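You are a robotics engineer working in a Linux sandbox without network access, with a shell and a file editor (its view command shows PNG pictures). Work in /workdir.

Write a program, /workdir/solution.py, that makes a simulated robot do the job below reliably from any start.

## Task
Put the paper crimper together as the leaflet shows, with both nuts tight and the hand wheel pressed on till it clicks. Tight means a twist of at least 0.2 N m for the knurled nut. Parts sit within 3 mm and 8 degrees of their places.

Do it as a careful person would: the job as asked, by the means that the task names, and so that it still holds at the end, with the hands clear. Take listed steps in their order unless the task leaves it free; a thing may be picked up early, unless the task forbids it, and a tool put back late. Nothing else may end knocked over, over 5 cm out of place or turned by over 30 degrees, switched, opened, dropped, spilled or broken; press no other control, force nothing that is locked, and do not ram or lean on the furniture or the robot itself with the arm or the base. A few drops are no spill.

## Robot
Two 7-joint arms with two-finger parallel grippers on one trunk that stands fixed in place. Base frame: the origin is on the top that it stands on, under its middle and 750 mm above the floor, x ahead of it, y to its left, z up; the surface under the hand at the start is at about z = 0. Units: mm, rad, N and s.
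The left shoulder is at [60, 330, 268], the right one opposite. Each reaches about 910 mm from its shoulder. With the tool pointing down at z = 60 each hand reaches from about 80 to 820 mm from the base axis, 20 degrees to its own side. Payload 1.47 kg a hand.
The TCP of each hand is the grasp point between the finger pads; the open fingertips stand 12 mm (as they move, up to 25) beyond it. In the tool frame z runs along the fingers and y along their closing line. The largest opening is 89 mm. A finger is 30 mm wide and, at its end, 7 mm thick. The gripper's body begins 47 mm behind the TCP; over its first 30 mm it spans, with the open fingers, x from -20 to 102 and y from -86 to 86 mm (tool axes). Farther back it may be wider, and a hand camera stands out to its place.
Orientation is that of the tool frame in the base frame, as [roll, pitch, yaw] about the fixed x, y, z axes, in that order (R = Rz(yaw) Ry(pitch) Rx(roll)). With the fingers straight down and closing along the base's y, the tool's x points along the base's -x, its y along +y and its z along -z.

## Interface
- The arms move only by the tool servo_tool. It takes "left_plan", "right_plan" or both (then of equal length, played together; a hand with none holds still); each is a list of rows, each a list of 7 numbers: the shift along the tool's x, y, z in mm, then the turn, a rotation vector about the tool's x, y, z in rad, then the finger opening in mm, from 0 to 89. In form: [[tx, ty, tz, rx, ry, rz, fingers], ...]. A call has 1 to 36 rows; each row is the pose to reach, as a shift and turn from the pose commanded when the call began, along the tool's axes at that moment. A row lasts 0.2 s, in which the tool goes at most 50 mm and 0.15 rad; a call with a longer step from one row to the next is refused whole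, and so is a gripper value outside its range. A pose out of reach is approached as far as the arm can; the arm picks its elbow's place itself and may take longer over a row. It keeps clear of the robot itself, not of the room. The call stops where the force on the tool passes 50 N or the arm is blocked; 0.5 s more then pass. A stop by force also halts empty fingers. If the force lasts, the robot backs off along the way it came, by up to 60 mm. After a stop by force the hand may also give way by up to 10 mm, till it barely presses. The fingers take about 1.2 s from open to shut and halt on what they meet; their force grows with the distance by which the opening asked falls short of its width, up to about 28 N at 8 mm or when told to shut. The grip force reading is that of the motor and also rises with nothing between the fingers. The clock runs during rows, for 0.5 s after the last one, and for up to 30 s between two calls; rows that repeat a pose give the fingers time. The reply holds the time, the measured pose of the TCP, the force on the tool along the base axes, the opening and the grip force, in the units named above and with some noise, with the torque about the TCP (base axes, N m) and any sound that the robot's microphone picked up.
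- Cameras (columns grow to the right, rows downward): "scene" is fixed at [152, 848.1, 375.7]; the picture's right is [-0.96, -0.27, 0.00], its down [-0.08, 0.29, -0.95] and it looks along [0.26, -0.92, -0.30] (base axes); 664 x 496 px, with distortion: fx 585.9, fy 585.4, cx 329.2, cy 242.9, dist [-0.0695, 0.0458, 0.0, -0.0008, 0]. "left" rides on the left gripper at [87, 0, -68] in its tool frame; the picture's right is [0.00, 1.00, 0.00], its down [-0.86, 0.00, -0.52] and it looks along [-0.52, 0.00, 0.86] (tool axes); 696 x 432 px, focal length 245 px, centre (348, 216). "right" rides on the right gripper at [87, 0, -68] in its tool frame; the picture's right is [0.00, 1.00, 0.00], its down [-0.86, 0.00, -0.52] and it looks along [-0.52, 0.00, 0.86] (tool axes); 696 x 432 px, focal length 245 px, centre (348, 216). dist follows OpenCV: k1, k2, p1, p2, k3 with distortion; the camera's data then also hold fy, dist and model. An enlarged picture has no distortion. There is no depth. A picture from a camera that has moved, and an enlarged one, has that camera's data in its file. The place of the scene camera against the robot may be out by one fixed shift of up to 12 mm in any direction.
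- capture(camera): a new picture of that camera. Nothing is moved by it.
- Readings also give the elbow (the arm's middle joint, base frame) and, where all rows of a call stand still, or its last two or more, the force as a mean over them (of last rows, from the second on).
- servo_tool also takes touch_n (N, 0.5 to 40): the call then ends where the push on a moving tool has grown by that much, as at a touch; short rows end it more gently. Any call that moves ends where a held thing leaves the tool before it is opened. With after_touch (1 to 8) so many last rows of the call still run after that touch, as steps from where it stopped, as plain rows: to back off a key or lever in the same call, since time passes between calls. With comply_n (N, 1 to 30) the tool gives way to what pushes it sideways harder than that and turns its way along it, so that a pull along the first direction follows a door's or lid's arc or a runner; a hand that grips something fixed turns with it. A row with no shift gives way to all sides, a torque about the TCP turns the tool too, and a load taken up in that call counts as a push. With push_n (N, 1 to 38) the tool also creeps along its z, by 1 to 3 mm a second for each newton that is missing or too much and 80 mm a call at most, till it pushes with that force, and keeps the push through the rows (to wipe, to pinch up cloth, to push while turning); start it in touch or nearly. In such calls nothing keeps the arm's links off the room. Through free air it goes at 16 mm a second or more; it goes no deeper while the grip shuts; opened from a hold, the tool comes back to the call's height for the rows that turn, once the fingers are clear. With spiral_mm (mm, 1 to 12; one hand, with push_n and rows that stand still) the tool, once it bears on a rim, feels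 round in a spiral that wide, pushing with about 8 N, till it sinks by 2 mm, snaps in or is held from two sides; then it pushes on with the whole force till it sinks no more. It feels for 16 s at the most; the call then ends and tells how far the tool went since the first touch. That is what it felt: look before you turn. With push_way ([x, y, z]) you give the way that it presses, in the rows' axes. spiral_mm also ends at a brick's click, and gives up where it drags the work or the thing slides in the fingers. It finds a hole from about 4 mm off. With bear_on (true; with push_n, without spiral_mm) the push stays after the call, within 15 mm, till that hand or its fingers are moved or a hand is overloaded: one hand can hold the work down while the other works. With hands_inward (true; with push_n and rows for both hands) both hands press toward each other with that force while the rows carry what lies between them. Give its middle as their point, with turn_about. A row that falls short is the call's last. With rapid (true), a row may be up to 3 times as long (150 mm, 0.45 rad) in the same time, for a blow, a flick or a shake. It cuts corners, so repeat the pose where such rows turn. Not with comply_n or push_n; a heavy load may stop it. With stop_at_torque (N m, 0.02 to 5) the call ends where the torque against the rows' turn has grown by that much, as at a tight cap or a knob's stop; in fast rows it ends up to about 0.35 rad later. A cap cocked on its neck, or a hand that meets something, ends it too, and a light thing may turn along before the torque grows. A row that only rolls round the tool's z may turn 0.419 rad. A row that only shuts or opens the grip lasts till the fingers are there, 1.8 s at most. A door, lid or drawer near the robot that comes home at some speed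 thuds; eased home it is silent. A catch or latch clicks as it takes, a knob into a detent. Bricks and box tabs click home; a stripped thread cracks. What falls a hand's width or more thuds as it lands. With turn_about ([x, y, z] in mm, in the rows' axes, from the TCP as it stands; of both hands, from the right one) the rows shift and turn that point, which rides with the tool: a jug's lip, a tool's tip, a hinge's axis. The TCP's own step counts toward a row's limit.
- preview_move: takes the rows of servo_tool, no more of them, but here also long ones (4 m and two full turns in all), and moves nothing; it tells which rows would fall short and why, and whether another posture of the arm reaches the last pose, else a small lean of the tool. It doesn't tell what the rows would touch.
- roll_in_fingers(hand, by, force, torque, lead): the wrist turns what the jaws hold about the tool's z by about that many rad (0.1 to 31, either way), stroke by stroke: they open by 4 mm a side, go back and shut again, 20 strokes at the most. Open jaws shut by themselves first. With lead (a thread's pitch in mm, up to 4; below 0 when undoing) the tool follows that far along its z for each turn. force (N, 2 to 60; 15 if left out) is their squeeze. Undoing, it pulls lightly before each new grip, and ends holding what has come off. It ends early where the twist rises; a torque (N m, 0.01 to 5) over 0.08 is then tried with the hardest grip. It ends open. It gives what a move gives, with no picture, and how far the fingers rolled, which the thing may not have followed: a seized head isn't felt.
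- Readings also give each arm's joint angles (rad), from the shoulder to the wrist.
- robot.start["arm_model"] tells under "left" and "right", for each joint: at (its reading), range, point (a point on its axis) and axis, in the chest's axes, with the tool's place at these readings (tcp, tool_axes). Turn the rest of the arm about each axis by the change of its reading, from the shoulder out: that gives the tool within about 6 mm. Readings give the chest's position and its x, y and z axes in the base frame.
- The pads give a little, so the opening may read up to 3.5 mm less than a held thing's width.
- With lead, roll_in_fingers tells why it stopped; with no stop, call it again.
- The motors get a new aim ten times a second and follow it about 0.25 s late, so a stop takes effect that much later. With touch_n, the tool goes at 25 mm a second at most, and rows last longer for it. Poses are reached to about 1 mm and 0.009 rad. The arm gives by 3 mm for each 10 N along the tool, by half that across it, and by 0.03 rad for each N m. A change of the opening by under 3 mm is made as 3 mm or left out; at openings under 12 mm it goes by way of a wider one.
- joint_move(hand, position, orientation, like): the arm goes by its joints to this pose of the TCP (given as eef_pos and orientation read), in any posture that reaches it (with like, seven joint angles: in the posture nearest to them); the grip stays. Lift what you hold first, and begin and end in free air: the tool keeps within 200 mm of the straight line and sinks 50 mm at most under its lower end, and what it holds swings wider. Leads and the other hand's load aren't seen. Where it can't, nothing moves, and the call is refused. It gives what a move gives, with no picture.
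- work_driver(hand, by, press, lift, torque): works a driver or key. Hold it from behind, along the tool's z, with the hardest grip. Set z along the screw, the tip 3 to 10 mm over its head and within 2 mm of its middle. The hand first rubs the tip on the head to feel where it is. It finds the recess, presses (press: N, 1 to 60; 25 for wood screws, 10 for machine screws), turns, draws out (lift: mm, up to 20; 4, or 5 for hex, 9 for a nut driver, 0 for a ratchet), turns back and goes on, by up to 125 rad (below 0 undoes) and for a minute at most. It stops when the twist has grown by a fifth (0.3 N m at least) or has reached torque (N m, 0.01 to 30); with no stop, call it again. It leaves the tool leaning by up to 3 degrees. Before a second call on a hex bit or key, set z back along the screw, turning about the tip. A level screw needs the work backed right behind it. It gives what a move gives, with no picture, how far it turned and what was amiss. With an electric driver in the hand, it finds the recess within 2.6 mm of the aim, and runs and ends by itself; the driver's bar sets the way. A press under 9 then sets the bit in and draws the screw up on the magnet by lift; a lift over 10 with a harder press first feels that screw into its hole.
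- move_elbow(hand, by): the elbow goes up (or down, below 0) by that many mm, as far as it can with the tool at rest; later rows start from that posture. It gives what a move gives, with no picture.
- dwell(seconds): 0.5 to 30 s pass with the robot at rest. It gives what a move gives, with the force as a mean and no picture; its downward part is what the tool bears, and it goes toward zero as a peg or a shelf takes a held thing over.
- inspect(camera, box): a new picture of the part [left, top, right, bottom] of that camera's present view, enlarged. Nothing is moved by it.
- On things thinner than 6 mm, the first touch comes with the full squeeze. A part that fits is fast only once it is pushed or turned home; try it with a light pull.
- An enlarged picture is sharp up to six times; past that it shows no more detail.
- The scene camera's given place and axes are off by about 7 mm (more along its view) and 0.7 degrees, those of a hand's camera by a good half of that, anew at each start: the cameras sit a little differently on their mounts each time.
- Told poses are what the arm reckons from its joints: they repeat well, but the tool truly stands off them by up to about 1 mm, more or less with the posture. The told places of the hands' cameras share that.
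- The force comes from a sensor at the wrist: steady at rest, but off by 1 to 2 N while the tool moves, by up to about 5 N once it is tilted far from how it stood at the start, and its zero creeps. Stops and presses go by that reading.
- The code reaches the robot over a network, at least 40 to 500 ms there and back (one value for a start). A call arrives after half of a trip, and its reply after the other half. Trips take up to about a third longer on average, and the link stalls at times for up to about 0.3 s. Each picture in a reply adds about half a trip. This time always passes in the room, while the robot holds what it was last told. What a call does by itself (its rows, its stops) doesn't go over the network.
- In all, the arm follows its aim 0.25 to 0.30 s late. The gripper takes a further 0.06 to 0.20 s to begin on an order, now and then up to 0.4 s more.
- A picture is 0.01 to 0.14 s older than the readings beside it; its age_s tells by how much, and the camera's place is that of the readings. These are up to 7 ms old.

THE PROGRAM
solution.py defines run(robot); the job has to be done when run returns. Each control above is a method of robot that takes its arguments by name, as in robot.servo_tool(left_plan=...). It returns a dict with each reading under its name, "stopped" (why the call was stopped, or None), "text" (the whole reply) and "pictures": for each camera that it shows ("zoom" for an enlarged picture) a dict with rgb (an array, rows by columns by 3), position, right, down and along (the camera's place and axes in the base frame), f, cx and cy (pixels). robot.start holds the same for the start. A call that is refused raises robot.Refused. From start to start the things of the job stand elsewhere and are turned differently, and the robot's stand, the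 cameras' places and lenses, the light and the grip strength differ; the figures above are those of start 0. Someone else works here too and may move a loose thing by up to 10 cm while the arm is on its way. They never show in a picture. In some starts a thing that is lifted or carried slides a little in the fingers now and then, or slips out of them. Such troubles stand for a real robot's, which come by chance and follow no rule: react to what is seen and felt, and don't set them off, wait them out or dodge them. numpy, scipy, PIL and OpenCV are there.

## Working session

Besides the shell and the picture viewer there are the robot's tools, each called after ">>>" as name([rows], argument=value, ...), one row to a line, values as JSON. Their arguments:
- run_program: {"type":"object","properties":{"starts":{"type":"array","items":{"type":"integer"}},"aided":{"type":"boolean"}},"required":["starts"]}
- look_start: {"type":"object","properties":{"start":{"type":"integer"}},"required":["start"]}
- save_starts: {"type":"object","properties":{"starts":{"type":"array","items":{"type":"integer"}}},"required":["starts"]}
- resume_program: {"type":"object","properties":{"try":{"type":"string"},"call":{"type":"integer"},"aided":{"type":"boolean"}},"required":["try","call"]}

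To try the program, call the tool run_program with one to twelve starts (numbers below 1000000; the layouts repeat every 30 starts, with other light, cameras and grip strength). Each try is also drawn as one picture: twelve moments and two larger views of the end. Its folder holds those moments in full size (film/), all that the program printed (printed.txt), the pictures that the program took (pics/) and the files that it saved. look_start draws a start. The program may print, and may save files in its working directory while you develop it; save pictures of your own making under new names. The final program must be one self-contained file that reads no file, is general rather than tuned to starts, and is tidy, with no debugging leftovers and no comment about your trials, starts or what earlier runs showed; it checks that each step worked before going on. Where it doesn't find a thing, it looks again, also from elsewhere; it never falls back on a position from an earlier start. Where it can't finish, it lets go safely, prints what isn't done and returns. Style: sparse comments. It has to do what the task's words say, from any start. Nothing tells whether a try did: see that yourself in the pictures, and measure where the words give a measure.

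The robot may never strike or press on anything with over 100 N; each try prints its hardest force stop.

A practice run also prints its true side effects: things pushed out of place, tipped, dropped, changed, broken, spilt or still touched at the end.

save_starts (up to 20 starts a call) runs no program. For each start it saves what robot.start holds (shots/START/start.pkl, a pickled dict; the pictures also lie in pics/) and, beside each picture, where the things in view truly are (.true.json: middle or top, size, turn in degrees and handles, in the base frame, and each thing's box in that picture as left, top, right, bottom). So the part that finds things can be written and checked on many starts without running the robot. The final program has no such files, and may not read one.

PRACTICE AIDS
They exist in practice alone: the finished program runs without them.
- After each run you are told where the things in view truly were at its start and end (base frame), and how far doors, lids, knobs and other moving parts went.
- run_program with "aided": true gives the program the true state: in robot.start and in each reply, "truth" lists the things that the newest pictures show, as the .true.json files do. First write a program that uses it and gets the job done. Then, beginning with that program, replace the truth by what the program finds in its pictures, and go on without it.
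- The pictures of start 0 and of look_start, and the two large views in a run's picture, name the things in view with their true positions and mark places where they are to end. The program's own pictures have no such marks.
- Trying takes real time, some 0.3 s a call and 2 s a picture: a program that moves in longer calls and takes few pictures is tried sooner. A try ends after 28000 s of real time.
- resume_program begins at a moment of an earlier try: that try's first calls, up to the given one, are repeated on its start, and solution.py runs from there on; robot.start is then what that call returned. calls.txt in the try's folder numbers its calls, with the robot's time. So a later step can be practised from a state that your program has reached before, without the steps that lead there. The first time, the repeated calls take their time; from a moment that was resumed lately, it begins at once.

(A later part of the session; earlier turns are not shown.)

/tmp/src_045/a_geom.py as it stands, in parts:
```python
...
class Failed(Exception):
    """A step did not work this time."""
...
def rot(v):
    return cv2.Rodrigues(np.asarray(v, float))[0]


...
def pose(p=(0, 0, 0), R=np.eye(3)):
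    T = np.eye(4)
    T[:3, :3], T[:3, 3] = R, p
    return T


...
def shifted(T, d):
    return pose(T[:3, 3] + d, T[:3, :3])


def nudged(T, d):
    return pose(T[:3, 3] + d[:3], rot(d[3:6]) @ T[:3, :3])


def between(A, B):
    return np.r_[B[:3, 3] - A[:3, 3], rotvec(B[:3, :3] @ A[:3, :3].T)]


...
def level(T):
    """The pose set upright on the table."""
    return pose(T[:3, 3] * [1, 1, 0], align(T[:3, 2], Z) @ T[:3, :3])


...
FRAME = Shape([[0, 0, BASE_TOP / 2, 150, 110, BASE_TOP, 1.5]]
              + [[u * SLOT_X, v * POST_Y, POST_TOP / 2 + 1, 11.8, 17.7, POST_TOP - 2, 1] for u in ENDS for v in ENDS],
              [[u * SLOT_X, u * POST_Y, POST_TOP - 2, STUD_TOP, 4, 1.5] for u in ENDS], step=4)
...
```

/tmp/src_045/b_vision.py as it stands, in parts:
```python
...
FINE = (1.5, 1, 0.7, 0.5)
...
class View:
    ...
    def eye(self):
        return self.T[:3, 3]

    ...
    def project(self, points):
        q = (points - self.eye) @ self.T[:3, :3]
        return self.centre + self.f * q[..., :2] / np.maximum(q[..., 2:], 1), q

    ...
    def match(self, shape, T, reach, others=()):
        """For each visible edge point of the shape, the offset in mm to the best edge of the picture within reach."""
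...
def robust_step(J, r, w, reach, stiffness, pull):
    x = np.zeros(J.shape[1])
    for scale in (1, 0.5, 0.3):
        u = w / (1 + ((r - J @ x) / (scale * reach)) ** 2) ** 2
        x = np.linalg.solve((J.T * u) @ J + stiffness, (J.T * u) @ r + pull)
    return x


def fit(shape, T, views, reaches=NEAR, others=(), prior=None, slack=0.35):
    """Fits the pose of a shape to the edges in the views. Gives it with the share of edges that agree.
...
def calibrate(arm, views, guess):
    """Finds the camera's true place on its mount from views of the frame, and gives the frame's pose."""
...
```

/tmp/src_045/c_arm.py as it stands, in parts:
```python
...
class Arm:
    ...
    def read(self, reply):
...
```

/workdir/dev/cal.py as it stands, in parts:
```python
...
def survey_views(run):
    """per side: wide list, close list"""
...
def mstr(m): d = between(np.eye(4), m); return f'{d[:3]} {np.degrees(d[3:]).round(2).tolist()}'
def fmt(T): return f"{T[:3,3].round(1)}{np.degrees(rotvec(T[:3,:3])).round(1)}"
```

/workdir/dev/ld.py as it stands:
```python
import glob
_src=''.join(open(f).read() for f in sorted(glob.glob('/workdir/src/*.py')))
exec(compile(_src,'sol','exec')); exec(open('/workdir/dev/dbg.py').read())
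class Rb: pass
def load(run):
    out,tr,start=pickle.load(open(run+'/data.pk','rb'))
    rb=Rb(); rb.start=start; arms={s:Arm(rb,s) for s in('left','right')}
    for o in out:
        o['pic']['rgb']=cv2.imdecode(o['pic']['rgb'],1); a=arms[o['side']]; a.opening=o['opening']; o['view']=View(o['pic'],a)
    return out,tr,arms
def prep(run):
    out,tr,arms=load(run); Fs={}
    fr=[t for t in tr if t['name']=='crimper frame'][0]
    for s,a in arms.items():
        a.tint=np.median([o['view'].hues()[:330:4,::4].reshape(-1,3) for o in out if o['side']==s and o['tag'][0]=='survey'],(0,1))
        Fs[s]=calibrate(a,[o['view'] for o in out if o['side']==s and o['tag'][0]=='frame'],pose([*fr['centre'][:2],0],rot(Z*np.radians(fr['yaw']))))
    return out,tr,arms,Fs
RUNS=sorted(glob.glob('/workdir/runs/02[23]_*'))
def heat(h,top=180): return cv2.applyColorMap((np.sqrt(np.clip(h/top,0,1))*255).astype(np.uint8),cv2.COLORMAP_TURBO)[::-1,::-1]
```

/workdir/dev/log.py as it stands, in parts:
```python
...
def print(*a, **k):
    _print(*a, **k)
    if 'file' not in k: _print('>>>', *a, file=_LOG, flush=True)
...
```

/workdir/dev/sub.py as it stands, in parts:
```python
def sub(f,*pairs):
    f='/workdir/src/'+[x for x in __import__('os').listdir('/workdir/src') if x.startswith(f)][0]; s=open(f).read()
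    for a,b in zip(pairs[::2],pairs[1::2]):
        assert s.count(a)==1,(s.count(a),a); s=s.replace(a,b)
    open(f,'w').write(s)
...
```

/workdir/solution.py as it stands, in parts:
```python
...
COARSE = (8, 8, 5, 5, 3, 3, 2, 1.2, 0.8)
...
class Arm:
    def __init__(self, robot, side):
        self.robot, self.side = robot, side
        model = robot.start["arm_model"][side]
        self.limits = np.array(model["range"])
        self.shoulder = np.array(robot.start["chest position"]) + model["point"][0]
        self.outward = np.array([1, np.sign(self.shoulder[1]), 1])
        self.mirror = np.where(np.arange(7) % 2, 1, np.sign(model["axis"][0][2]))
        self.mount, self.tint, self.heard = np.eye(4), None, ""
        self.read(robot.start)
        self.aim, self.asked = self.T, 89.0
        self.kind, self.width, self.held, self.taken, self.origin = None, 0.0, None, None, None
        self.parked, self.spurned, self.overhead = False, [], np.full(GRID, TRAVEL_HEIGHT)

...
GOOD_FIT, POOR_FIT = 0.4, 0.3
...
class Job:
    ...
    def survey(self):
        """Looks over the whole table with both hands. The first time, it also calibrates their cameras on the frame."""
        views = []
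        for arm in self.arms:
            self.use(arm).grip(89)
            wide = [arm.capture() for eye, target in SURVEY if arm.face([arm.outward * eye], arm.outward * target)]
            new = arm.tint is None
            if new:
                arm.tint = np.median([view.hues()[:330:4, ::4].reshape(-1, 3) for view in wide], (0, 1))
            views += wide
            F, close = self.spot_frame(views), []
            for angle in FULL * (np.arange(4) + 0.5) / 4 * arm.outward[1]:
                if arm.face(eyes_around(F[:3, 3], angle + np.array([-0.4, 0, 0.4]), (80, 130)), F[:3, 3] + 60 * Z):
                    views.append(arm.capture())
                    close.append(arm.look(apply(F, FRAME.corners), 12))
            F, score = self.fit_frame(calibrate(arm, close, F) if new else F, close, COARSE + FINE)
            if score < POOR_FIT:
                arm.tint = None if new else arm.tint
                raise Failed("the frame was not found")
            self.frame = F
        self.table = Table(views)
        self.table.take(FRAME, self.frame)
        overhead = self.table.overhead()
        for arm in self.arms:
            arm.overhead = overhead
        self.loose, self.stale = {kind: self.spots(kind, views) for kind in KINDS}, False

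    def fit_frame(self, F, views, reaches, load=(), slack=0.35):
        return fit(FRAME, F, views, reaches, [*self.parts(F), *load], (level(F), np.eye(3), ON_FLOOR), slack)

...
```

```bash
cd /workdir && head -12 runs/045_start133/log.txt | cut -c1-220; sed -n 1,50p runs/045_start133/calls.txt | awk '{printf "%s:%s ", $1,$4}'; echo; python -c "
import cv2,numpy as np
im=cv2.imread('runs/045_start135/v0518_survey_fail.jpg'); n=im.shape[1]//696
t=[im[:,i*696:(i+1)*696] for i in range(n)]
cv2.imwrite('/tmp/s135.png',cv2.resize(np.vstack([np.hstack(t[i:i+2]) for i in range(0,n,2)]),None,fx=0.8,fy=0.8))
"; ls dev
```

```text
#46 79s survey [215.5 -19.2  -0.6][  0.   0. 167.] [array([ 1.7,  3.7, -3.9]), array([ -1.1,  -1.7, -16.3])] {'bea': [[250, -312], [390, -206]], 'pre': [[212, -428], [352, -112], [58, -2], [38, -44]], 'dri': [[200, 330],
#46 79s end -1
#55 93s locate bearing block [ 250. -312.] -> [ 247.9 -311.9   22. ][ -0.   0. 166.] up [-0.  0.  1.] 0.77 3
#55 93s plan right c3.5 w20 g7 15>15 seat
#63 111s picked ov 0.96 0.81 op 19.6 held [0.1 0.  0.4] F [ 0.3  0.2 -1.2]
#63 111s insert
#65 113s   load 0.90 [-0.  -0.2 -2.5][-0.5 -0.3 -0.3] raw [ 2.9 -0.2 -5.4] net [-0.  -0.2 -2.5]
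#66 113s   frame 0.68 [-0.2  1.   0.4][ 0.  0. -0.] n 475
#69 121s   load 0.88 [-0.1 -0.  -0. ][-0.2 -0.2 -0.1] raw [ 2.6 -0.2 -5.3] net [-0.2 -0.2 -2.5]
#70 121s   frame 0.74 [-0.  -0.1  0.1][-0.  0. -0.] n 460
#72 129s   release [50.1 -0.2 54. ][ 0. -0. -0.] F [ 0.2  0.2 -1. ] lean 15
#77 136s frame 0.62 [ 0.3 -0.5 -0.8][ 0.  0. -0.] n 504
1:servo_tool 2:servo_tool 3:joint_move 4:servo_tool 5:joint_move 6:capture 7:joint_move 8:capture 9:joint_move 10:capture 11:joint_move 12:capture 13:joint_move 14:capture 15:inspect 16:joint_move 17:capture 18:inspect 19:joint_move 20:capture 21:inspect 22:joint_move 23:capture 24:inspect 25:joint_move 26:servo_tool 27:joint_move 28:capture 29:joint_move 30:capture 31:joint_move 32:capture 33:joint_move 34:capture 35:joint_move 36:capture 37:inspect 38:joint_move 39:capture 40:inspect 41:joint_move 42:capture 43:inspect 44:joint_move 45:capture 46:inspect 47:joint_move 48:capture 49:inspect 50:joint_move 
bias.py
bott.py
cal.py
dbg.py
e1.py
e1_blocks.py
e1_bridge.py
e1_nut.py
e1_nut2.py
e1_rollers.py
e1_wheel.py
exp_ref.py
exp_travel.py
f1.py
f2.py
f3.py
f4.py
f5.py
frametest.py
g1.py
k0.py
k1.py
l2.py
l3.py
l4.py
ld.py
lib0.py
loadtest.py
log.py
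mk
mont.py
n1.py
n2.py
n3.py
off.py
plantest.py
res_base.py
rollers.pk
rv.py
src_030
stats.py
sub.py
t1.py
t10.py
t11.py
t12.py
t13.py
t2.py
t3.py
t4.py
t5.py
t6.py
t7.py
t8.py
t9.py
v0.py
x0.py
x_twist.py
```

View /tmp/s135.png

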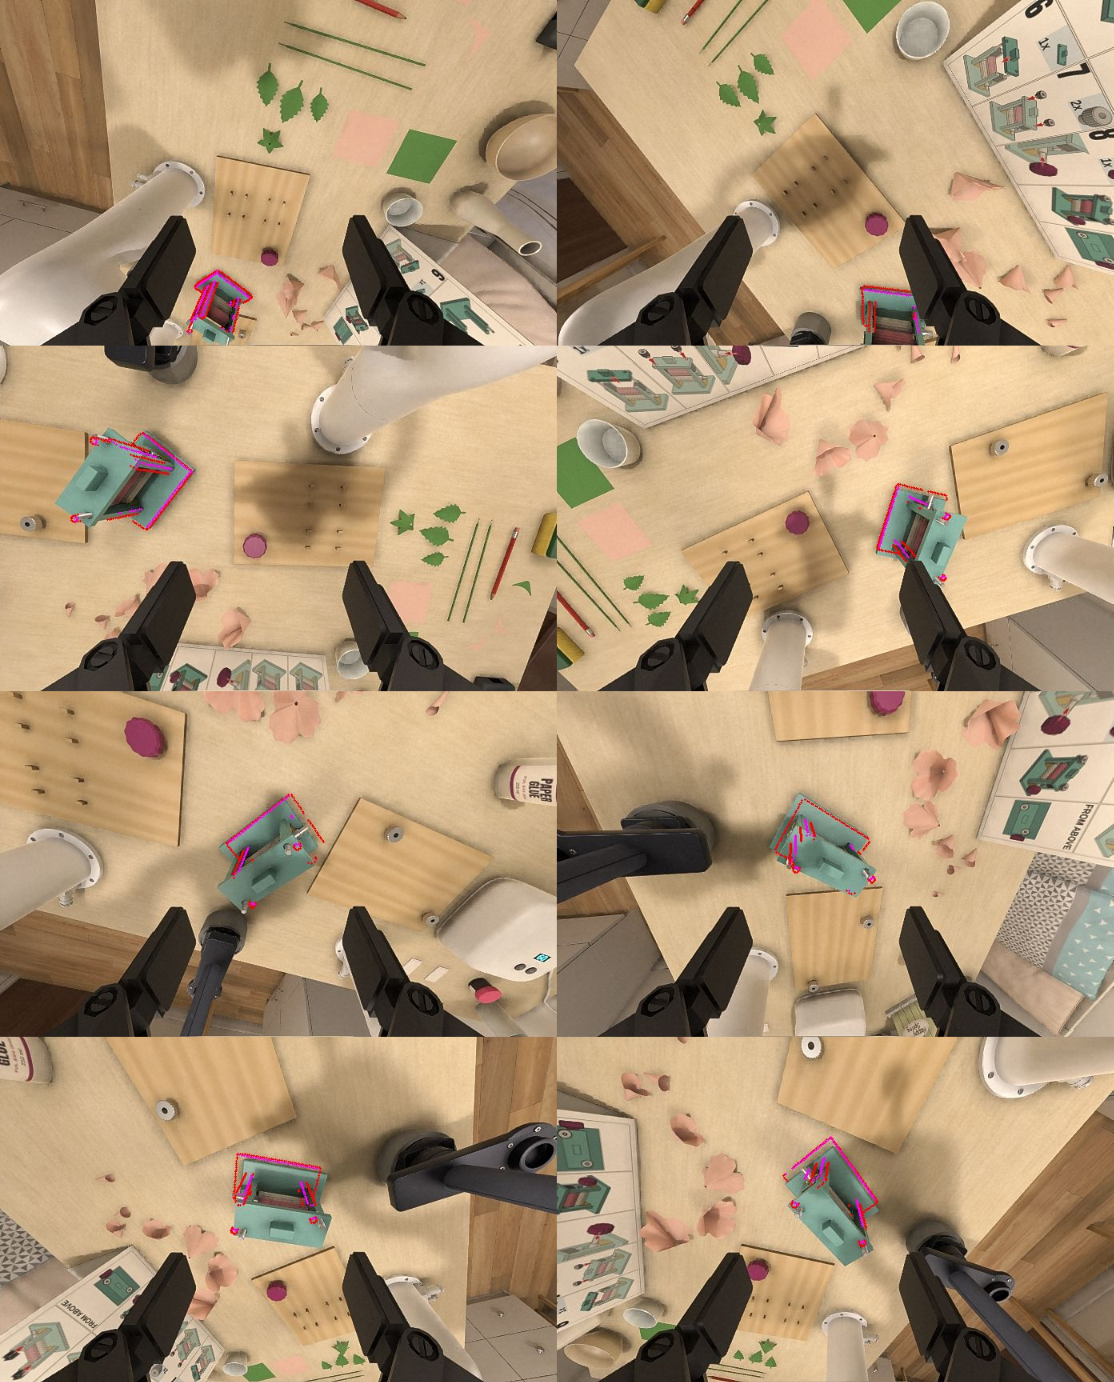

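```bash
cd /workdir && grep survey runs/045_start135/log.txt | cut -c1-110; cat dev/cal.py | head -60; cat dev/off.py | head -60; ls runs/045_start133/pics | head -70 | grep png | tr '\n' ' '
```

```text
#46 91s survey [229.5 -21.    0.5][ -0.  -0. 149.] [array([ 3.8, -1.4, -0.4]), array([ 3.4, -0.2, -1.3])] {'be
#296 558s survey [229.5 -21.    0.4][ -0.  -0. 149.] [array([ 3.8, -1.4, -0.4]), array([ 3.4, -0.2, -1.3])] {'
#353 668s survey [229.6 -21.1   0.4][ -0.  -0. 149.] [array([ 3.8, -1.4, -0.4]), array([ 3.4, -0.2, -1.3])] {'
#518 970s survey FAILED the frame was not found 0.41
#561 1059s survey [229.6 -21.    0.5][ -0.  -0. 149.] [array([ 3.8, -1.4, -0.4]), array([ 3.4, -0.2, -1.3])] {
exec(open('/workdir/dev/rv.py').read())
import re
def survey_views(run):
    """per side: wide list, close list"""
    out = {}; side = None
    for p in sorted(glob.glob(f'{run}/pics/0[0-6]*.json')):
        n, s = os.path.basename(p)[:-5].split('_'); n = int(n)
        if n == 0 or s == 'scene': continue
        if s != 'zoom':
            if s == 'left' and 'right' in out: break
            side = s
            out.setdefault(s, dict(arm=types.SimpleNamespace(mount=np.eye(4), tint=None, opening=88.8, side=s), wide=[], close=[]))
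        if side == 'right' and len(out[side]['close']) == 4: break
        j = json.load(open(p)); j['rgb'] = cv2.imread(p[:-4] + 'png')[:, :, ::-1].copy(); j.setdefault('f', j.get('focal'))
        out[side]['close' if s == 'zoom' else 'wide'].append(View(j, out[side]['arm']))
    for o in out.values():
        o['arm'].tint = np.median([v.hues()[:330:4, ::4].reshape(-1, 3) for v in o['wide'][:4]], (0, 1))
    return out
def mstr(m): d = between(np.eye(4), m); return f'{d[:3]} {np.degrees(d[3:]).round(2).tolist()}'
def fmt(T): return f"{T[:3,3].round(1)}{np.degrees(rotvec(T[:3,:3])).round(1)}"
exec(open('/workdir/dev/ld.py').read())
import sys
NAMES={'bearing block':BEARING_BLOCK,'drive roller':DRIVE,'top roller':IDLER,'pressure block':PRESSURE_BLOCK,'bridge plate':PLATE,'knurled nut':KNURLED_NUT,'hand wheel':HAND_WHEEL}
def lean(P): return round(np.degrees(np.arccos(np.clip(-P[2,2],-1,1))))
def mkjob(n):
    run=[r for r in RUNS if r.endswith('start%d'%n)][0]
    out,tr,arms,Fs=prep(run)
    job=Job.__new__(Job); job.arms=list(arms.values()); job.frame=Fs['right']; job.built=[]; job.spurned=[]
    vs=[o['view'] for o in out if o['tag'][0]=='survey']; job.table=Table(vs)
    for o in out:
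        if o['tag'][0]=='look': job.table.carve(o['view'])
    job.table.take(FRAME,job.frame)
    return job,out,tr,vs
def loc(job,out,vs,t):
    k=NAMES[t['name']]
    p,yaw=min(job.spots(k,vs),key=lambda s:np.linalg.norm(s[0]-t['centre'][:2]))
    zs=[o['view'] for o in out if o['tag'][0]=='part' and o['tag'][3]==t['centre']]
    return (k,*locate(k,zs,p,yaw,job.ground(),job.standing()[:1]))
def why(room,arm,g,T,gap):
    R,o=T[:3,:3]@g.R,apply(T,g.origins); P=pose(o[g.costs.argmin()],R); p=arm.posture(P)
    if arm.crowding(R,o).min()==np.inf: return 'crowd'
    if p.strain>MOST_STRAIN: return f'strain{p.strain:.1f}'
    h=arm.posture(arm.raised(P)).strain
    if h>MOST_STRAIN+.5: return f'high{h:.1f}'
    if room.strain(arm,P)==np.inf: return 'links'
    a,=room.dips(R,o,finger_points(g.width,gap),room.firm); b,=room.dips(R,o,BODY,room.wider[8])
    c=room.costs(arm,g,T,gap)[0]
    return f'tips{a.min():.0f} body{b.min():.0f} c{c.min():.1f}'
def table_of(job,k,T):
    room=job.room((k.shape,T))
    for g in grasps(k,T):
        R=T[:3,:3]@g.R
        w=[why(room,a,g,T,7) for a in job.arms]
        print('  w',g.width,'z',R[:,2].round(2),'x',R[:,0].round(2),w)
000_left.png 000_right.png 000_scene.png 008_left.png 010_left.png 013_left.png 015_left.png 018_left.png 019_zoom.png 022_left.png 023_zoom.png 026_left.png 027_zoom.png 029_left.png 030_zoom.png 036_right.png 038_right.png 041_right.png 043_right.png 046_right.png 047_zoom.png 049_right.png 050_zoom.png 053_right.png 054_zoom.png 056_right.png 057_zoom.png 060_right.png 061_zoom.png 063_right.png 064_zoom.png 067_right.png 068_zoom.png 073_zoom.png 081_zoom.png 
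```

```bash
cd /workdir && cat dev/rv.py; cat > dev/c133.py <<'E'
exec(open('/workdir/dev/cal.py').read())
np.set_printoptions(precision=1,suppress=True,linewidth=200)
o=survey_views('runs/045_start133')
F0=pose([215.5,-19,0],rot(Z*np.radians(167)))
for side in ('left','right'):
    a,close=o[side]['arm'],o[side]['close']
    print(side,len(close),[v.told[:3,3].round() for v in close])
    for sh in ([0,0,0],[4,0,0],[0,-4,0]):
        T=calibrate(a,close,shifted(F0,np.array(sh,float)))
        print('  ',fmt(T),mstr(a.mount),round(fit(FRAME,T,close,FINE[-1:])[1],3))
    ims=[]
    for v in close:
        im=v.rgb[:,:,::-1].copy(); M=v.match(FRAME,T,1)
        for p,w in zip(v.project(M[0])[0],M[4]): cv2.circle(im,tuple(int(round(x)) for x in p),1,(255,0,255) if w<1 else (0,0,255),-1)
        ims.append(im)
    cv2.imwrite(f'/tmp/c_{side}.png',np.vstack([np.hstack(ims[:2]),np.hstack(ims[2:])]))
E
python dev/c133.py
```

```text
# loads the views of a run
import json, glob, pickle, types, os
src = ''.join(open(f).read() for f in sorted(glob.glob('/workdir/src/*.py'))); exec(src)
np.set_printoptions(precision=1, suppress=True, linewidth=200)
def loads(run):
    out = []
    with open(f'{run}/loads.pk', 'rb') as f:
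        try:
            while 1: out.append(pickle.load(f))
        except EOFError: return out
def arms_of(run):
    A = {}
    for l in loads(run):
        v = l[2]; A[v['side']] = types.SimpleNamespace(mount=v['mount'], tint=v['tint'], opening=89, side=v['side'])
    return A
def wide(run, lo, hi, A):
    V = []
    for p in sorted(glob.glob(f'{run}/pics/*.json')):
        n, side = os.path.basename(p)[:-5].split('_')
        if side in A and lo <= int(n) <= hi:
            j = json.load(open(p)); j['rgb'] = cv2.imread(p[:-4] + 'png')[:, :, ::-1].copy()
            for a, b in (('f', 'focal'), ): j.setdefault(a, j.get(b))
            v = View(j, A[side]); v.n = int(n); V.append(v)
    return V
def heat(h): return cv2.applyColorMap((np.sqrt(np.clip(h / 180, 0, 1)) * 255).astype(np.uint8), cv2.COLORMAP_TURBO)[::-1, ::-1]
PAL = np.array([[0,0,0],[120,180,220],[40,90,160],[160,160,0],[0,200,255],[60,60,60],[230,230,230],[180,150,255],[200,0,200],[0,160,0]], np.uint8)
def unpack(v):
    arm = types.SimpleNamespace(mount=v['mount'], tint=v['tint'], opening=v['opening'], side=v['side'])
    T = v['told']
    return View(dict(rgb=cv2.imdecode(v['rgb'], 1), position=T[:3, 3], right=T[:3, 0], down=T[:3, 1], along=T[:3, 2], f=v['f'], cx=v['centre'][0] + .5, cy=v['centre'][1] + .5), arm)
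def draw(v, shape, T, others=(), col=(0, 0, 255), im=None):
    im = v.rgb[:, :, ::-1].copy() if im is None else im
    M = v.match(shape, T, 1, others)
    if M is not None:
        for p in v.project(M[0])[0]: cv2.circle(im, tuple(int(round(x)) for x in p), 1, col, -1)
    return im
KIND = {k.name: k for k in KINDS}
left 4 [array([337.,  36., 348.]), array([168., 108., 354.]), array([ 168., -134.,  347.]), array([ 266., -134.,  347.])]
   [217.  -18.2  -0.8][ -0.   -0.1 166.6] [ 1.7  3.7 -3.9] [-0.03, -0.15, -0.2] 0.672
   [217.  -18.2  -0.8][ -0.   -0.1 166.6] [ 1.7  3.7 -3.9] [-0.03, -0.15, -0.2] 0.672
   [217.  -18.2  -0.8][ -0.   -0.1 166.6] [ 1.7  3.7 -3.9] [-0.03, -0.15, -0.2] 0.672
right 4 [array([334., -66., 343.]), array([188., -90., 361.]), array([170.,  99., 343.]), array([265., 100., 343.])]
   [215.5 -19.2  -0.5][  0.1   0.  166.9] [ -1.1  -1.7 -16.3] [0.46, -0.32, -0.18] 0.597
   [215.5 -19.2  -0.5][  0.1   0.  166.9] [ -1.1  -1.7 -16.3] [0.46, -0.32, -0.18] 0.597
   [215.5 -19.2  -0.5][  0.1   0.  166.9] [ -1.1  -1.7 -16.3] [0.46, -0.32, -0.18] 0.597
```

View /tmp/c_right.png

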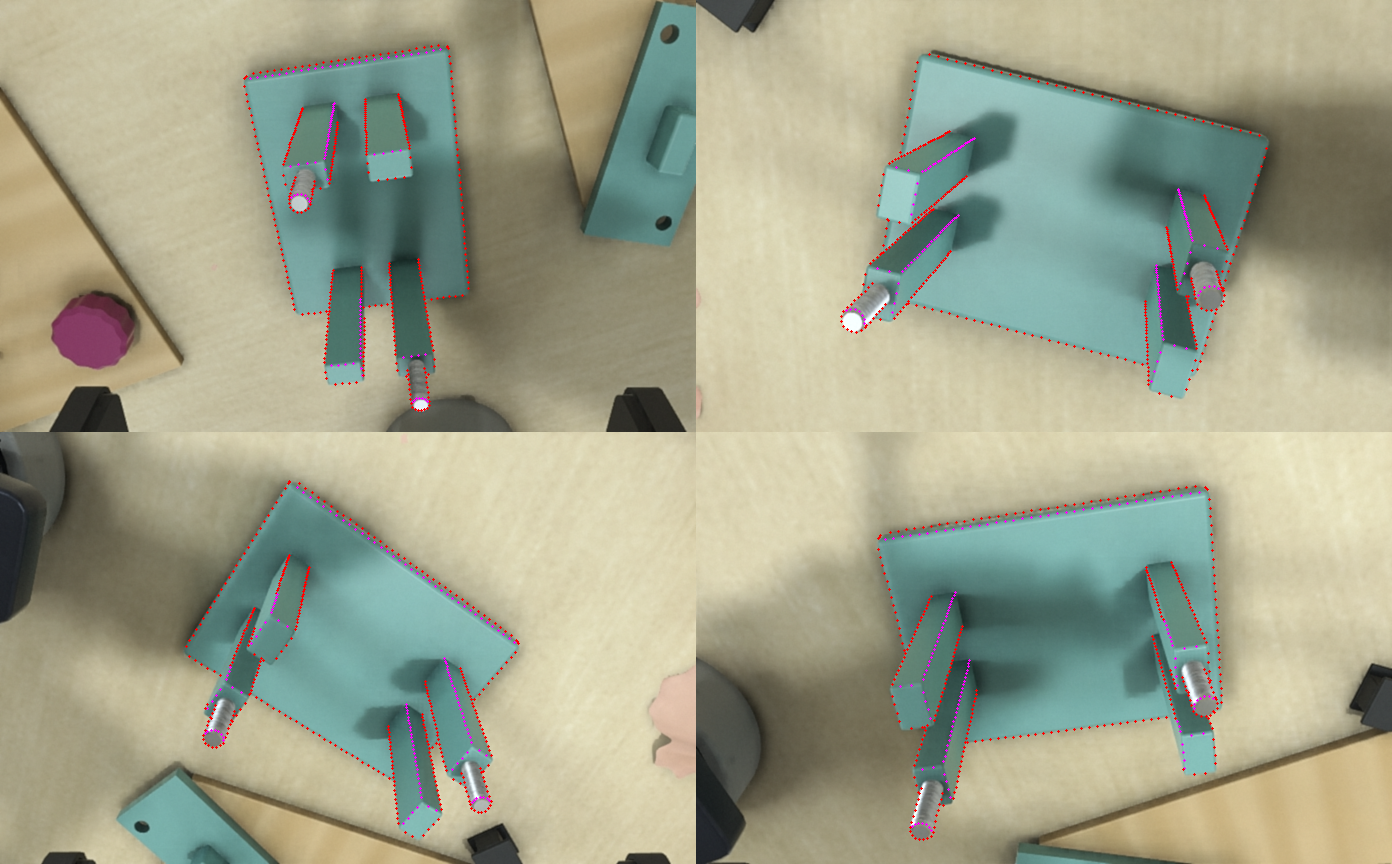

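```bash
cd /workdir && cat >> dev/c133.py <<'E'
a,close=o['right']['arm'],o['right']['close']
T0=calibrate(a,close,F0); m0=a.mount.copy()
def refine(T,views,arm,reaches):
    hold = 0.3 / np.r_[np.inf, np.inf, 0.5, 0.003, 0.003, np.inf, 4, 4, 4, 0.01, 0.01, 0.01] ** 2
    for reach in reaches:
        rows = [np.zeros((0, 14))]
        for view in views:
            if found := view.match(FRAME, T, reach):
                world, way, r, strength, weight = found
                R = view.told[:3, :3]
                rows.append(np.c_[way, np.cross(world - T[:3, 3], way), -way @ R, -np.cross(world - view.eye, way) @ R, r, strength * weight])
        rows = np.vstack(rows)
        error = np.r_[between(T, level(T)), -between(np.eye(4), arm.mount)]
        x = robust_step(rows[:, :12], rows[:, 12], rows[:, 13], reach, np.diag(hold + 1e-3), hold * error)
        T, arm.mount = nudged(T, x[:6]), nudged(arm.mount, x[6:])
    return T
for dz in (0,3,6,9,12):
    a.mount=shifted(m0,Z*dz); T=refine(T0,close,a,(1.2,0.8,0.8,0.7,0.5,0.5))
    print(dz,fmt(T),mstr(a.mount),round(fit(FRAME,T,close,FINE[-1:])[1],3))
print([v.f for v in o['right']['wide']],[v.f for v in o['left']['wide']])
E
python dev/c133.py | tail -6; cat runs/045_start133/pics/036_right.json
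```

```text
0 [215.5 -19.2  -0.5][  0.1   0.  166.9] [ -1.1  -1.7 -16.4] [0.45, -0.31, -0.19] 0.596
3 [215.5 -19.2  -0.5][  0.1   0.  166.9] [ -1.1  -1.8 -16.4] [0.45, -0.31, -0.2] 0.596
6 [215.5 -19.2  -0.5][  0.1   0.  166.9] [ -1.1  -1.7 -16.4] [0.45, -0.31, -0.2] 0.596
9 [215.5 -19.2  -0.5][  0.1   0.  166.9] [ -1.1  -1.8 -16.3] [0.45, -0.3, -0.22] 0.596
12 [214.6 -19.3  -0.2][  0.    0.2 166.8] [ -0.8  -1.9 -11.8] [0.35, -0.39, -0.29] 0.317
[245.0, 245.0, 245.0, 245.0, 245.0, 245.0, 245.0, 245.0] [245.0, 245.0, 245.0, 245.0, 245.0, 245.0, 245.0, 245.0]
{"position": [241.0, -617.4, 394.4], "right": [-0.9532, 0.2943, 0.0692], "down": [0.2949, 0.8545, 0.4277], "along": [0.0667, 0.4281, -0.9013], "f": 245.0, "cx": 348.0, "cy": 216.0, "age_s": 0.098}
```

```bash
cd /workdir && python - <<'E'
exec(open('dev/sub.py').read())
sub('g','''            new = arm.tint is None
            if new:
                arm.tint''','''            if not arm.calibrated:
                arm.tint''')
sub('g','''            F, score = self.fit_frame(calibrate(arm, close, F) if new else F, close, COARSE + FINE)
            if score < POOR_FIT:
                arm.tint = None if new else arm.tint
                raise Failed("the frame was not found")
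            self.frame = F
''','''            starts = [F, self.frame] if arm.calibrated else [calibrate(arm, close, F)]
            F, score = max((self.fit_frame(start, close, COARSE + FINE) for start in starts), key=lambda t: t[1])
            if score < POOR_FIT:
                raise Failed("the frame was not found")
            self.frame, arm.calibrated = F, True
''')
sub('c','''self.mount, self.tint, self.heard = np.eye(4), None, ""''','''self.mount, self.tint, self.calibrated, self.heard = np.eye(4), None, False, ""''')
E
diff -r /tmp/src_045 src; dev/mk final; wc -l solution.py; awk 'length>120' solution.py | wc -l; cat src/a_geom.py src/e_table.py
```

```text
diff -r /tmp/src_045/c_arm.py src/c_arm.py
32c32
<         self.mount, self.tint, self.heard = np.eye(4), None, ""
---
>         self.mount, self.tint, self.calibrated, self.heard = np.eye(4), None, False, ""
diff -r /tmp/src_045/g_job.py src/g_job.py
97,98c97
<             new = arm.tint is None
<             if new:
---
>             if not arm.calibrated:
106c105,106
<             F, score = self.fit_frame(calibrate(arm, close, F) if new else F, close, COARSE + FINE)
---
>             starts = [F, self.frame] if arm.calibrated else [calibrate(arm, close, F)]
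>             F, score = max((self.fit_frame(start, close, COARSE + FINE) for start in starts), key=lambda t: t[1])
108d107
<                 arm.tint = None if new else arm.tint
110c109
<             self.frame = F
---
>             self.frame, arm.calibrated = F, True
1753 solution.py
0
"""Assembles the paper crimper: blocks, rollers, bridge plate, nuts and hand wheel."""
import itertools
from collections import namedtuple
from contextlib import suppress
from functools import cache, cached_property, partial

import cv2
import numpy as np
from scipy import ndimage
from scipy.spatial.transform import Rotation

X, Y, Z = np.eye(3)
FULL = 2 * np.pi
DOWN = np.diag([-1.0, 1.0, -1.0])


class Failed(Exception):
    """A step did not work this time."""


class Lost(Failed):
    """Things may no longer be where they were seen."""


class Hopeless(Exception):
    """The job can't be finished."""


# ---------------------------------------------------------------- poses

def rot(v):
    return cv2.Rodrigues(np.asarray(v, float))[0]


def rotvec(R):
    return Rotation.from_matrix(R).as_rotvec()


def unit(v):
    return v / np.maximum(np.linalg.norm(v, axis=-1, keepdims=True), 1e-9)


def pose(p=(0, 0, 0), R=np.eye(3)):
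    T = np.eye(4)
    T[:3, :3], T[:3, 3] = R, p
    return T


def turn(v):
    return pose(R=rot(v))


def inv(T):
    return pose(-T[:3, :3].T @ T[:3, 3], T[:3, :3].T)


def apply(T, points):
    return np.asarray(points, float) @ T[:3, :3].T + T[:3, 3]


def shifted(T, d):
    return pose(T[:3, 3] + d, T[:3, :3])


def nudged(T, d):
    return pose(T[:3, 3] + d[:3], rot(d[3:6]) @ T[:3, :3])


def between(A, B):
    return np.r_[B[:3, 3] - A[:3, 3], rotvec(B[:3, :3] @ A[:3, :3].T)]


def apart(A, B):
    d = between(A, B)
    return np.linalg.norm(d[:3]), np.linalg.norm(d[3:])


def alike(A, B, shift, angle):
    d, a = apart(A, B)
    return d < shift and a < angle


def align(a, b):
    """The least rotation that takes direction a to direction b."""
    axis = np.cross(a, b)
    if np.linalg.norm(axis) < 1e-9:
        axis = np.cross(a, [0.6, 0.8, 0.01])
    return rot(unit(axis) * np.arccos(np.clip(np.dot(a, b), -1, 1)))


def level(T):
    """The pose set upright on the table."""
    return pose(T[:3, 3] * [1, 1, 0], align(T[:3, 2], Z) @ T[:3, :3])


def ring(n):
    a = np.arange(n) * 2 * np.pi / n
    return np.c_[np.cos(a), np.sin(a), np.zeros(n)]


def ry(a):
    c, s, o = np.cos(a), np.sin(a), np.zeros_like(a)
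    return np.stack([c, o, s, o, o + 1, o, -s, o, c], -1).reshape(-1, 3, 3)


def rz(a):
    c, s, o = np.cos(a), np.sin(a), np.zeros_like(a)
    return np.stack([c, -s, o, s, c, o, o, o, o + 1], -1).reshape(-1, 3, 3)


# ---------------------------------------------------------------- shapes

class Shape:
    """Boxes (middle, size, rounding), cylinders along z (x, y, z0, z1, radius, rounding, height of 12 lobes,
    half the depth of fine flutes) and hole rims (x, y, z, radius; below 0 on an underside)."""

    def __init__(self, boxes=(), cylinders=(), holes=(), step=2.5):
        self.boxes = np.array(boxes, float).reshape(-1, 7)
        self.cylinders = np.array([[*c, 0, 0][:8] for c in cylinders], float).reshape(-1, 8)
        rows = []

        def add(p, tangent, face_a, face_b, radius):
            rows.append(np.c_[np.hstack(np.broadcast_arrays(p, tangent, face_a, face_b)), np.full(len(p), radius)])

        def along(length):
            n = max(2, int(length / step))
            return ((np.arange(n)[:, None] + 0.5) / n * 2 - 1) * (1 - min(0.3, 2 / length))

        for box in self.boxes:
            half = np.diag(box[3:6] / 2 - box[6])
            for i, u, v in itertools.product(range(3), (-1, 1), (-1, 1)):
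                t, a, b = half[i], u * half[i - 1], v * half[i - 2]
                add(box[:3] + a + b + along(box[3 + i]) * t, unit(t), unit(a), unit(b), box[6])
        for x, y, z0, z1, radius, r, lobe, flute in self.cylinders:
            n = ring(max(16, int(7 * radius / step)))
            rim = n * (radius - r - flute + lobe * np.cos(12 * np.arctan2(n[:, 1:2], n[:, :1])))
            for z, u in ((z0 + r, -1), (z1 - r, 1)):
                add([x, y, z] + rim, unit(np.roll(rim, -1, 0) - np.roll(rim, 1, 0)), n, u * Z, r)
                if not lobe:
                    add([x, y, (z0 + z1) / 2] + along(z1 - z0) * Z * ((z1 - z0) / 2 - r), u * Z, 0 * Z, 0 * Z, radius)
        for x, y, z, radius in holes:
            n = ring(max(24, int(10 * abs(radius) / step)))
            add([x, y, z] + n * abs(radius), np.cross(Z, n), np.sign(radius) * Z, np.sign(radius) * Z, 0)
        self.p, self.t, self.a, self.b, self.r = np.split(np.vstack(rows), [3, 6, 9, 12], axis=1)
        self.solids = [b[:3] + b[3:6] / 2 * list(itertools.product((-1, 1), repeat=3)) for b in self.boxes]
        self.solids += [np.vstack([[x, y, z] + ring(16) * radius for z in (z0, z1)])
                        for x, y, z0, z1, radius, *_ in self.cylinders]
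        self.corners = np.vstack(self.solids)
        self.middle = np.average([s.mean(0) for s in self.solids], 0, [np.ptp(s, axis=0).prod() for s in self.solids])
        self.radius = np.linalg.norm(self.corners - self.middle, axis=1).max()

    def edges(self, eye):
        """Edge points as seen from eye: their places, which face it, which are mere creases."""
        view = unit(eye - self.p)
        a, b = (self.a * view).sum(1), (self.b * view).sum(1)
        out, mid = unit(np.cross(self.t, view)), self.a + self.b
        out *= np.where((out * mid).sum(1) < 0, -1, 1)[:, None]
        crease = np.minimum(a, b) > 0.08
        out[crease] = unit(mid[crease])
        return self.p + self.r * out, (np.maximum(a, b) > 0.08) | ~mid.any(1), crease & (self.r[:, 0] > 0)

    def cover(self, points, eye, grow=0.0):
        """How far along the way from each point to the eye the shape last stands in it: 0 where it doesn't."""
        d = eye - points
        d[np.abs(d) < 1e-6] = 1e-6
        mid = (self.boxes[:, :3] - points[:, None]) / d[:, None]
        half = (self.boxes[:, 3:6] / 2 + grow - 0.3 * self.boxes[:, 6:]) / np.abs(d[:, None])
        c, g = self.cylinders, grow - 0.3 * self.cylinders[:, 5]
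        e = points[:, None, :2] - c[:, :2]
        a, b = (d[:, :2] ** 2).sum(1)[:, None], (e * d[:, None, :2]).sum(2)
        root = np.sqrt(np.maximum(b * b - a * ((e * e).sum(2) - (c[:, 4] - c[:, 6] - c[:, 7] + g) ** 2), 0))
        z0, z1 = (c[:, 2] - g - points[:, 2:]) / d[:, 2:], (c[:, 3] + g - points[:, 2:]) / d[:, 2:]
        near = np.c_[(mid - half).max(2), np.maximum((-b - root) / a, np.minimum(z0, z1))]
        far = np.c_[(mid + half).min(2), np.minimum((root - b) / a, np.maximum(z0, z1))]
        return (far * ((near < far) & (near < 1))).max(1, initial=0)


def cover(things, points, eye, grow=0.0):
    covers = [shape.cover(apply(inv(T), points), apply(inv(T), eye), grow) for shape, T in things]
    return np.max([np.zeros(len(points)), *covers], 0)


SLOT_X, POST_Y = 50.0, 17.2
BASE_TOP, POST_TOP, STUD_TOP = 12.5, 111.3, 139.0
ENDS = (-1, 1)

FRAME = Shape([[0, 0, BASE_TOP / 2, 150, 110, BASE_TOP, 1.5]]
              + [[u * SLOT_X, v * POST_Y, POST_TOP / 2 + 1, 11.8, 17.7, POST_TOP - 2, 1] for u in ENDS for v in ENDS],
              [[u * SLOT_X, u * POST_Y, POST_TOP - 2, STUD_TOP, 4, 1.5] for u in ENDS], step=4)
BLOCK = Shape([[u * 8.2, 0, 0, 3.25, 26, 26, 0.8] for u in ENDS] + [[0, 0, 0, 13.2, 15.6, 26, 0.8]], step=1.5)
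NUT = Shape(cylinders=[[0, 0, -3, 9.5, 13.1, 1], [0, 0, -9.5, -2.5, 8, 0.5]],
            holes=[[0, 0, 9.5, 4.35], [0, 0, -9.5, -4.35]], step=1.5)
BRIDGE = Shape([[0, 0, 4.5, 128, 52, 9, 0.01], [0, 0, 15, 32, 14.2, 26, 2]],
               holes=[[u * SLOT_X, u * POST_Y, 9, 4.75] for u in ENDS], step=3)
ROLLER = [[0, 0, -39.2, 39.2, 15.25, 1, 0, 0.8], [0, 0, -60.1, -37, 7.85, 0.9]]
TOP_ROLLER = Shape(cylinders=[*ROLLER, [0, 0, 37, 60.1, 7.85, 0.9]], step=2)
DRIVE_ROLLER = Shape(cylinders=[*ROLLER, [0, 0, 37, 66, 7.85, 0.9], [0, 0, 63, 82.2, 5, 1.9]], step=2)
WHEEL = Shape(cylinders=[[0, 0, -7.6, 6.4, 23, 0, 0.65], [0, 0, 5, 9.5, 20, 0, 0.55], [0, 0, -15.5, -5, 12, 0]],
              holes=[[0, 0, -15.5, -5.1]], step=1.2)


def fingertip(opening):
    return np.sqrt(55 ** 2 - (opening / 2 - 9) ** 2) - 29.9


def finger_boxes(opening):
    """The fingers and their links in the tool frame, the two pads first."""
    w, tip, knuckle = opening / 2, fingertip(opening), 56 - 0.14 * opening
    pieces = [(31, 0, 6.6, 0, 41), (16, 6.5, 12.5, 9, 41), (28, 2, 21, 39, 75),
              (12, 20, 33, 45, 93), (12, 32, 42, 54, 93), (12, 41, knuckle, 63, 93)]
    return np.array([[0, u * (w + (y0 + y1) / 2), tip - (z0 + z1) / 2, width, y1 - y0, z1 - z0, 0]
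                     for width, y0, y1, z0, z1 in pieces for u in ENDS])


BODY_BOXES = np.array([[6, 0, -75, 54, 104, 54, 0], [0, 0, -132, 76, 96, 62, 0], [0, 0, -215, 86, 90, 104, 0],
                       [-43, 0, -102, 26, 32, 44, 0], [91, 0, -84, 38, 30, 37, 0], [55, 0, -109, 40, 12, 40, 0]], float)


def skin(boxes, step):
    """Points on the faces of boxes."""
    points = [np.zeros((0, 3))]
    for box in boxes:
        grid = np.array(list(itertools.product(*(np.linspace(-1, 1, int(size / step + 1.9)) for size in box[3:6]))))
        points.append(box[:3] + grid[np.abs(grid).max(1) == 1] * box[3:6] / 2)
    return np.vstack(points)


# ---------------------------------------------------------------- the table

LEVELS = np.r_[np.arange(3, 60, 3), np.arange(60, 200, 8), 200, 230, 260]
BOARD_TOP = 9.0
PLACES = np.dstack(np.indices(GRID)) * CELL + CORNER
TO_COLUMN = np.hypot(PLACES[..., 0] - 60, np.abs(PLACES[..., 1]) - 330)
ROBOT_SIDE = (PLACES[..., 0] < 120) | (TO_COLUMN < 90)
IN_REACH = (np.abs(PLACES - [290, 0]) < [290, 600]).all(2) & (TO_COLUMN > 85) & (np.linalg.norm(PLACES, axis=2) > 58)


def cells(points):
    i = np.rint((np.asarray(points)[..., :2] - CORNER) / CELL).astype(int)
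    return i[..., 0].clip(0, GRID[0] - 1), i[..., 1].clip(0, GRID[1] - 1)


def disc(radius):
    n = 2 * int(round(radius / CELL)) + 1
    return cv2.getStructuringElement(cv2.MORPH_ELLIPSE, (n, n))


def relief(shape, T):
    """The height of a shape over the table's grid."""
    heights = np.zeros(GRID, np.float32)
    for solid in shape.solids:
        points = apply(T, solid)
        mask = np.zeros(GRID, np.uint8)
        hull = cv2.convexHull(np.rint((points[:, 1::-1] - CORNER[::-1]) / CELL * 8).astype(np.int32))
        heights = np.maximum(heights, cv2.fillConvexPoly(mask, hull, 1, shift=3) * np.float32(points[:, 2].max()))
    return heights


def votes(views, colour, z):
    """For each cell, the share of the views that show this colour there."""
    maps = np.array([view.from_above(z) for view in views])
    return ((maps == colour).sum(0) / ((maps != UNSEEN).sum(0) + 0.5)).astype(np.float32)


class Table:
    """What stands on the table: all the space that no picture has looked through to bare wood.
    What floats after the first pictures was only out of sight. Later pictures can only lower the tops."""

    def __init__(self, views):
        self.bare = np.zeros((len(LEVELS), *GRID), np.uint8)
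        for view in views:
            self.carve(view)
        floating = np.logical_or.accumulate(~self.solid()[LEVELS > 40])
        self.bare[LEVELS > 40] |= floating.astype(np.uint8) * 2
        self.ground = np.zeros(GRID, np.float32)
        wood, board = votes(views, TABLE, BOARD_TOP), votes(views, BOARD, BOARD_TOP)
        mask = cv2.morphologyEx(((board > wood) & (PLACES[..., 0] > 60)).astype(np.uint8), cv2.MORPH_OPEN, disc(8))
        for outline in cv2.findContours(cv2.morphologyEx(mask, cv2.MORPH_CLOSE, disc(10)), cv2.RETR_EXTERNAL,
                                        cv2.CHAIN_APPROX_NONE)[0]:
            if cv2.contourArea(outline) * CELL ** 2 > 15000:
                corners = cv2.boxPoints(cv2.minAreaRect(outline))
                cv2.fillConvexPoly(self.ground, np.rint(corners).astype(np.int32), BOARD_TOP)

    def carve(self, view):
        for bare, z in zip(self.bare, LEVELS):
            if z < view.eye[2] - 30:
                classes = view.from_above(z)
                wood = ((classes == TABLE) | (classes == BOARD)).astype(np.uint8)
                bare += (cv2.morphologyEx(wood, cv2.MORPH_OPEN, disc(2)) if z > 45 else wood) & (bare < 2)

    def solid(self):
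        return self.bare < np.where(LEVELS < 100, 2, 1)[:, None, None]

    def heights(self):
        heights = self.ground.copy()
        for solid, z, top in zip(self.solid(), LEVELS, np.r_[LEVELS[1:], 300]):
            heights[solid & (z > self.ground) & ~ROBOT_SIDE] = top
        return heights

    def overhead(self):
        """How high a travelling hand has to be over each cell."""
        tall = cv2.morphologyEx(self.heights(), cv2.MORPH_OPEN, disc(8))
        return np.maximum(cv2.dilate(tall, disc(120)) + 40, TRAVEL_HEIGHT)

    def take(self, shape, T):
        self.bare[:, cv2.dilate(relief(shape, T), disc(4)) > 0] = 2

    def put(self, shape, T):
        self.bare[LEVELS[:, None, None] < relief(shape, T)] = 0


def spots(kind, views, skip=0):
    """Where things of the kind's colour and size lie, likeliest first, each with its turn."""
    shares = votes(views, kind.colour, 12 if kind is BASE else 22) * (skip == 0)
    half = np.array(kind.footprint) / 2
    n = int((np.hypot(*half) + 20) / CELL)
    x, y = np.mgrid[-n:n + 1, -n:n + 1] * CELL
    yaws, scores = np.arange(0, np.pi, np.pi / 30 if half[0] > half[1] else np.pi), []
    for yaw in yaws:
        beyond = np.maximum(np.abs(x * np.cos(yaw) + y * np.sin(yaw)) - half[0],
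                            np.abs(y * np.cos(yaw) - x * np.sin(yaw)) - half[1])
        inside, rim = beyond < 0, (beyond > 2) & (beyond < 16)
        scores.append(cv2.filter2D(shares, -1, (inside / inside.sum() - rim / rim.sum()).astype(np.float32)))
    score = np.max(scores, 0) * IN_REACH
    peaks = np.argwhere((score == cv2.dilate(score, np.ones((17, 17)))) & (score > 0.1))
    score[ROBOT_SIDE | (np.abs(PLACES) > [500, 480]).any(2)] /= 3
    return [(PLACES[i, j], yaws[np.argmax([s[i, j] for s in scores])])
            for i, j in sorted(peaks, key=lambda p: -score[p[0], p[1]])]


def overlap(kind, T, views, others):
    """How well the shape covers the part's colour: the share of it that has this colour, less what spills over."""
    inside, beside = [], []
    for view in views:
        v, u = 3 * np.argwhere((view.silhouette(kind.shape, T, 3) * (view.colours != UNSEEN))[::3, ::3]).T
        behind = view.eye + 800 * view.rays(np.c_[u, v])
        own, rest = cover([(kind.shape, T)], behind, view.eye), cover(others, behind, view.eye, 0.5)
        inside.append(view.colours[v, u][own > rest])
        beside.append(view.colours[v, u][own + rest == 0])
    inside, beside = np.concatenate(inside), np.concatenate(beside)
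    if len(inside) < 20:
        return 0.0
    return (inside == kind.colour).mean() - (beside == kind.colour).sum() / len(inside)


def centred(kind, views, point):
    """The point where the lines of sight to a small part's colour meet."""
    for _ in range(3):
        A, b = np.eye(3) * 0.05, point * 0.05
        for view in views:
            uv, q = view.project(point)
            pixels = np.argwhere(view.colours == kind.colour)[:, ::-1]
            pixels = pixels[np.linalg.norm(pixels - uv, axis=1) < (kind.shape.radius + 2) * view.f / q[2]]
            if len(pixels) > 100:
                ray = unit(view.rays(pixels).mean(0))
                across = np.eye(3) - np.outer(ray, ray)
                A, b = A + across, b + across @ view.eye
        point = np.linalg.solve(A, b)
    return point


def locate(kind, views, place, yaw, ground, others=()):
    """Tries every way that a part can lie at a place. Gives the best pose and how well it fits."""
    if kind.footprint[0] > kind.footprint[1]:
        turns, shifts = np.pi, [rot(Z * yaw) @ X * d for d in (-8, 0, 8)]
    else:
        turns, shifts = np.pi / 8, [0]
        place = centred(kind, views, np.r_[place, ground[cells(place)] + 12])[:2]
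    foot = np.r_[place, ground[cells(place + 6 * ring(8)[:, :2])].mean()]
    starts = [kind.standing(rot(Z * (yaw + a)) @ align(up, Z), foot + shift) for up, span in kind.rests
              for a in np.arange(0, span - 0.01, turns) for shift in shifts]
    rough = sorted((fit(kind.shape, T, views, COARSE[1:6], others, slack=0.8) for T in starts), key=lambda t: -t[1])
    close = [fit(kind.shape, T, views, NEAR[2:] + FINE[2:], others) for T, _ in rough[:6]]
    T, score = max(close, key=lambda t: t[1] + 0.5 * overlap(kind, t[0], views, others))
    T = kind.tidied(T)
    up = max(kind.ups(kind.rests), key=lambda up: T[2, :3] @ up)
    if T[2, :3] @ up > 0.988:
        flat = pose(T[:3, 3], align(T[:3, :3] @ up, Z) @ T[:3, :3])
        flat, again = fit(kind.shape, flat, views, FINE, others, (flat, np.eye(3), [5, 5, 5, 1e-4, 1e-4, 1]))
        if again > score - 0.04:
            sunk = foot[2] - apply(flat, kind.shape.corners)[:, 2].min()
            T, score = kind.tidied(shifted(flat, Z * sunk * (abs(sunk) < 2.5))), again
    return T, score * (overlap(kind, T, views, others) > 0.2)
```

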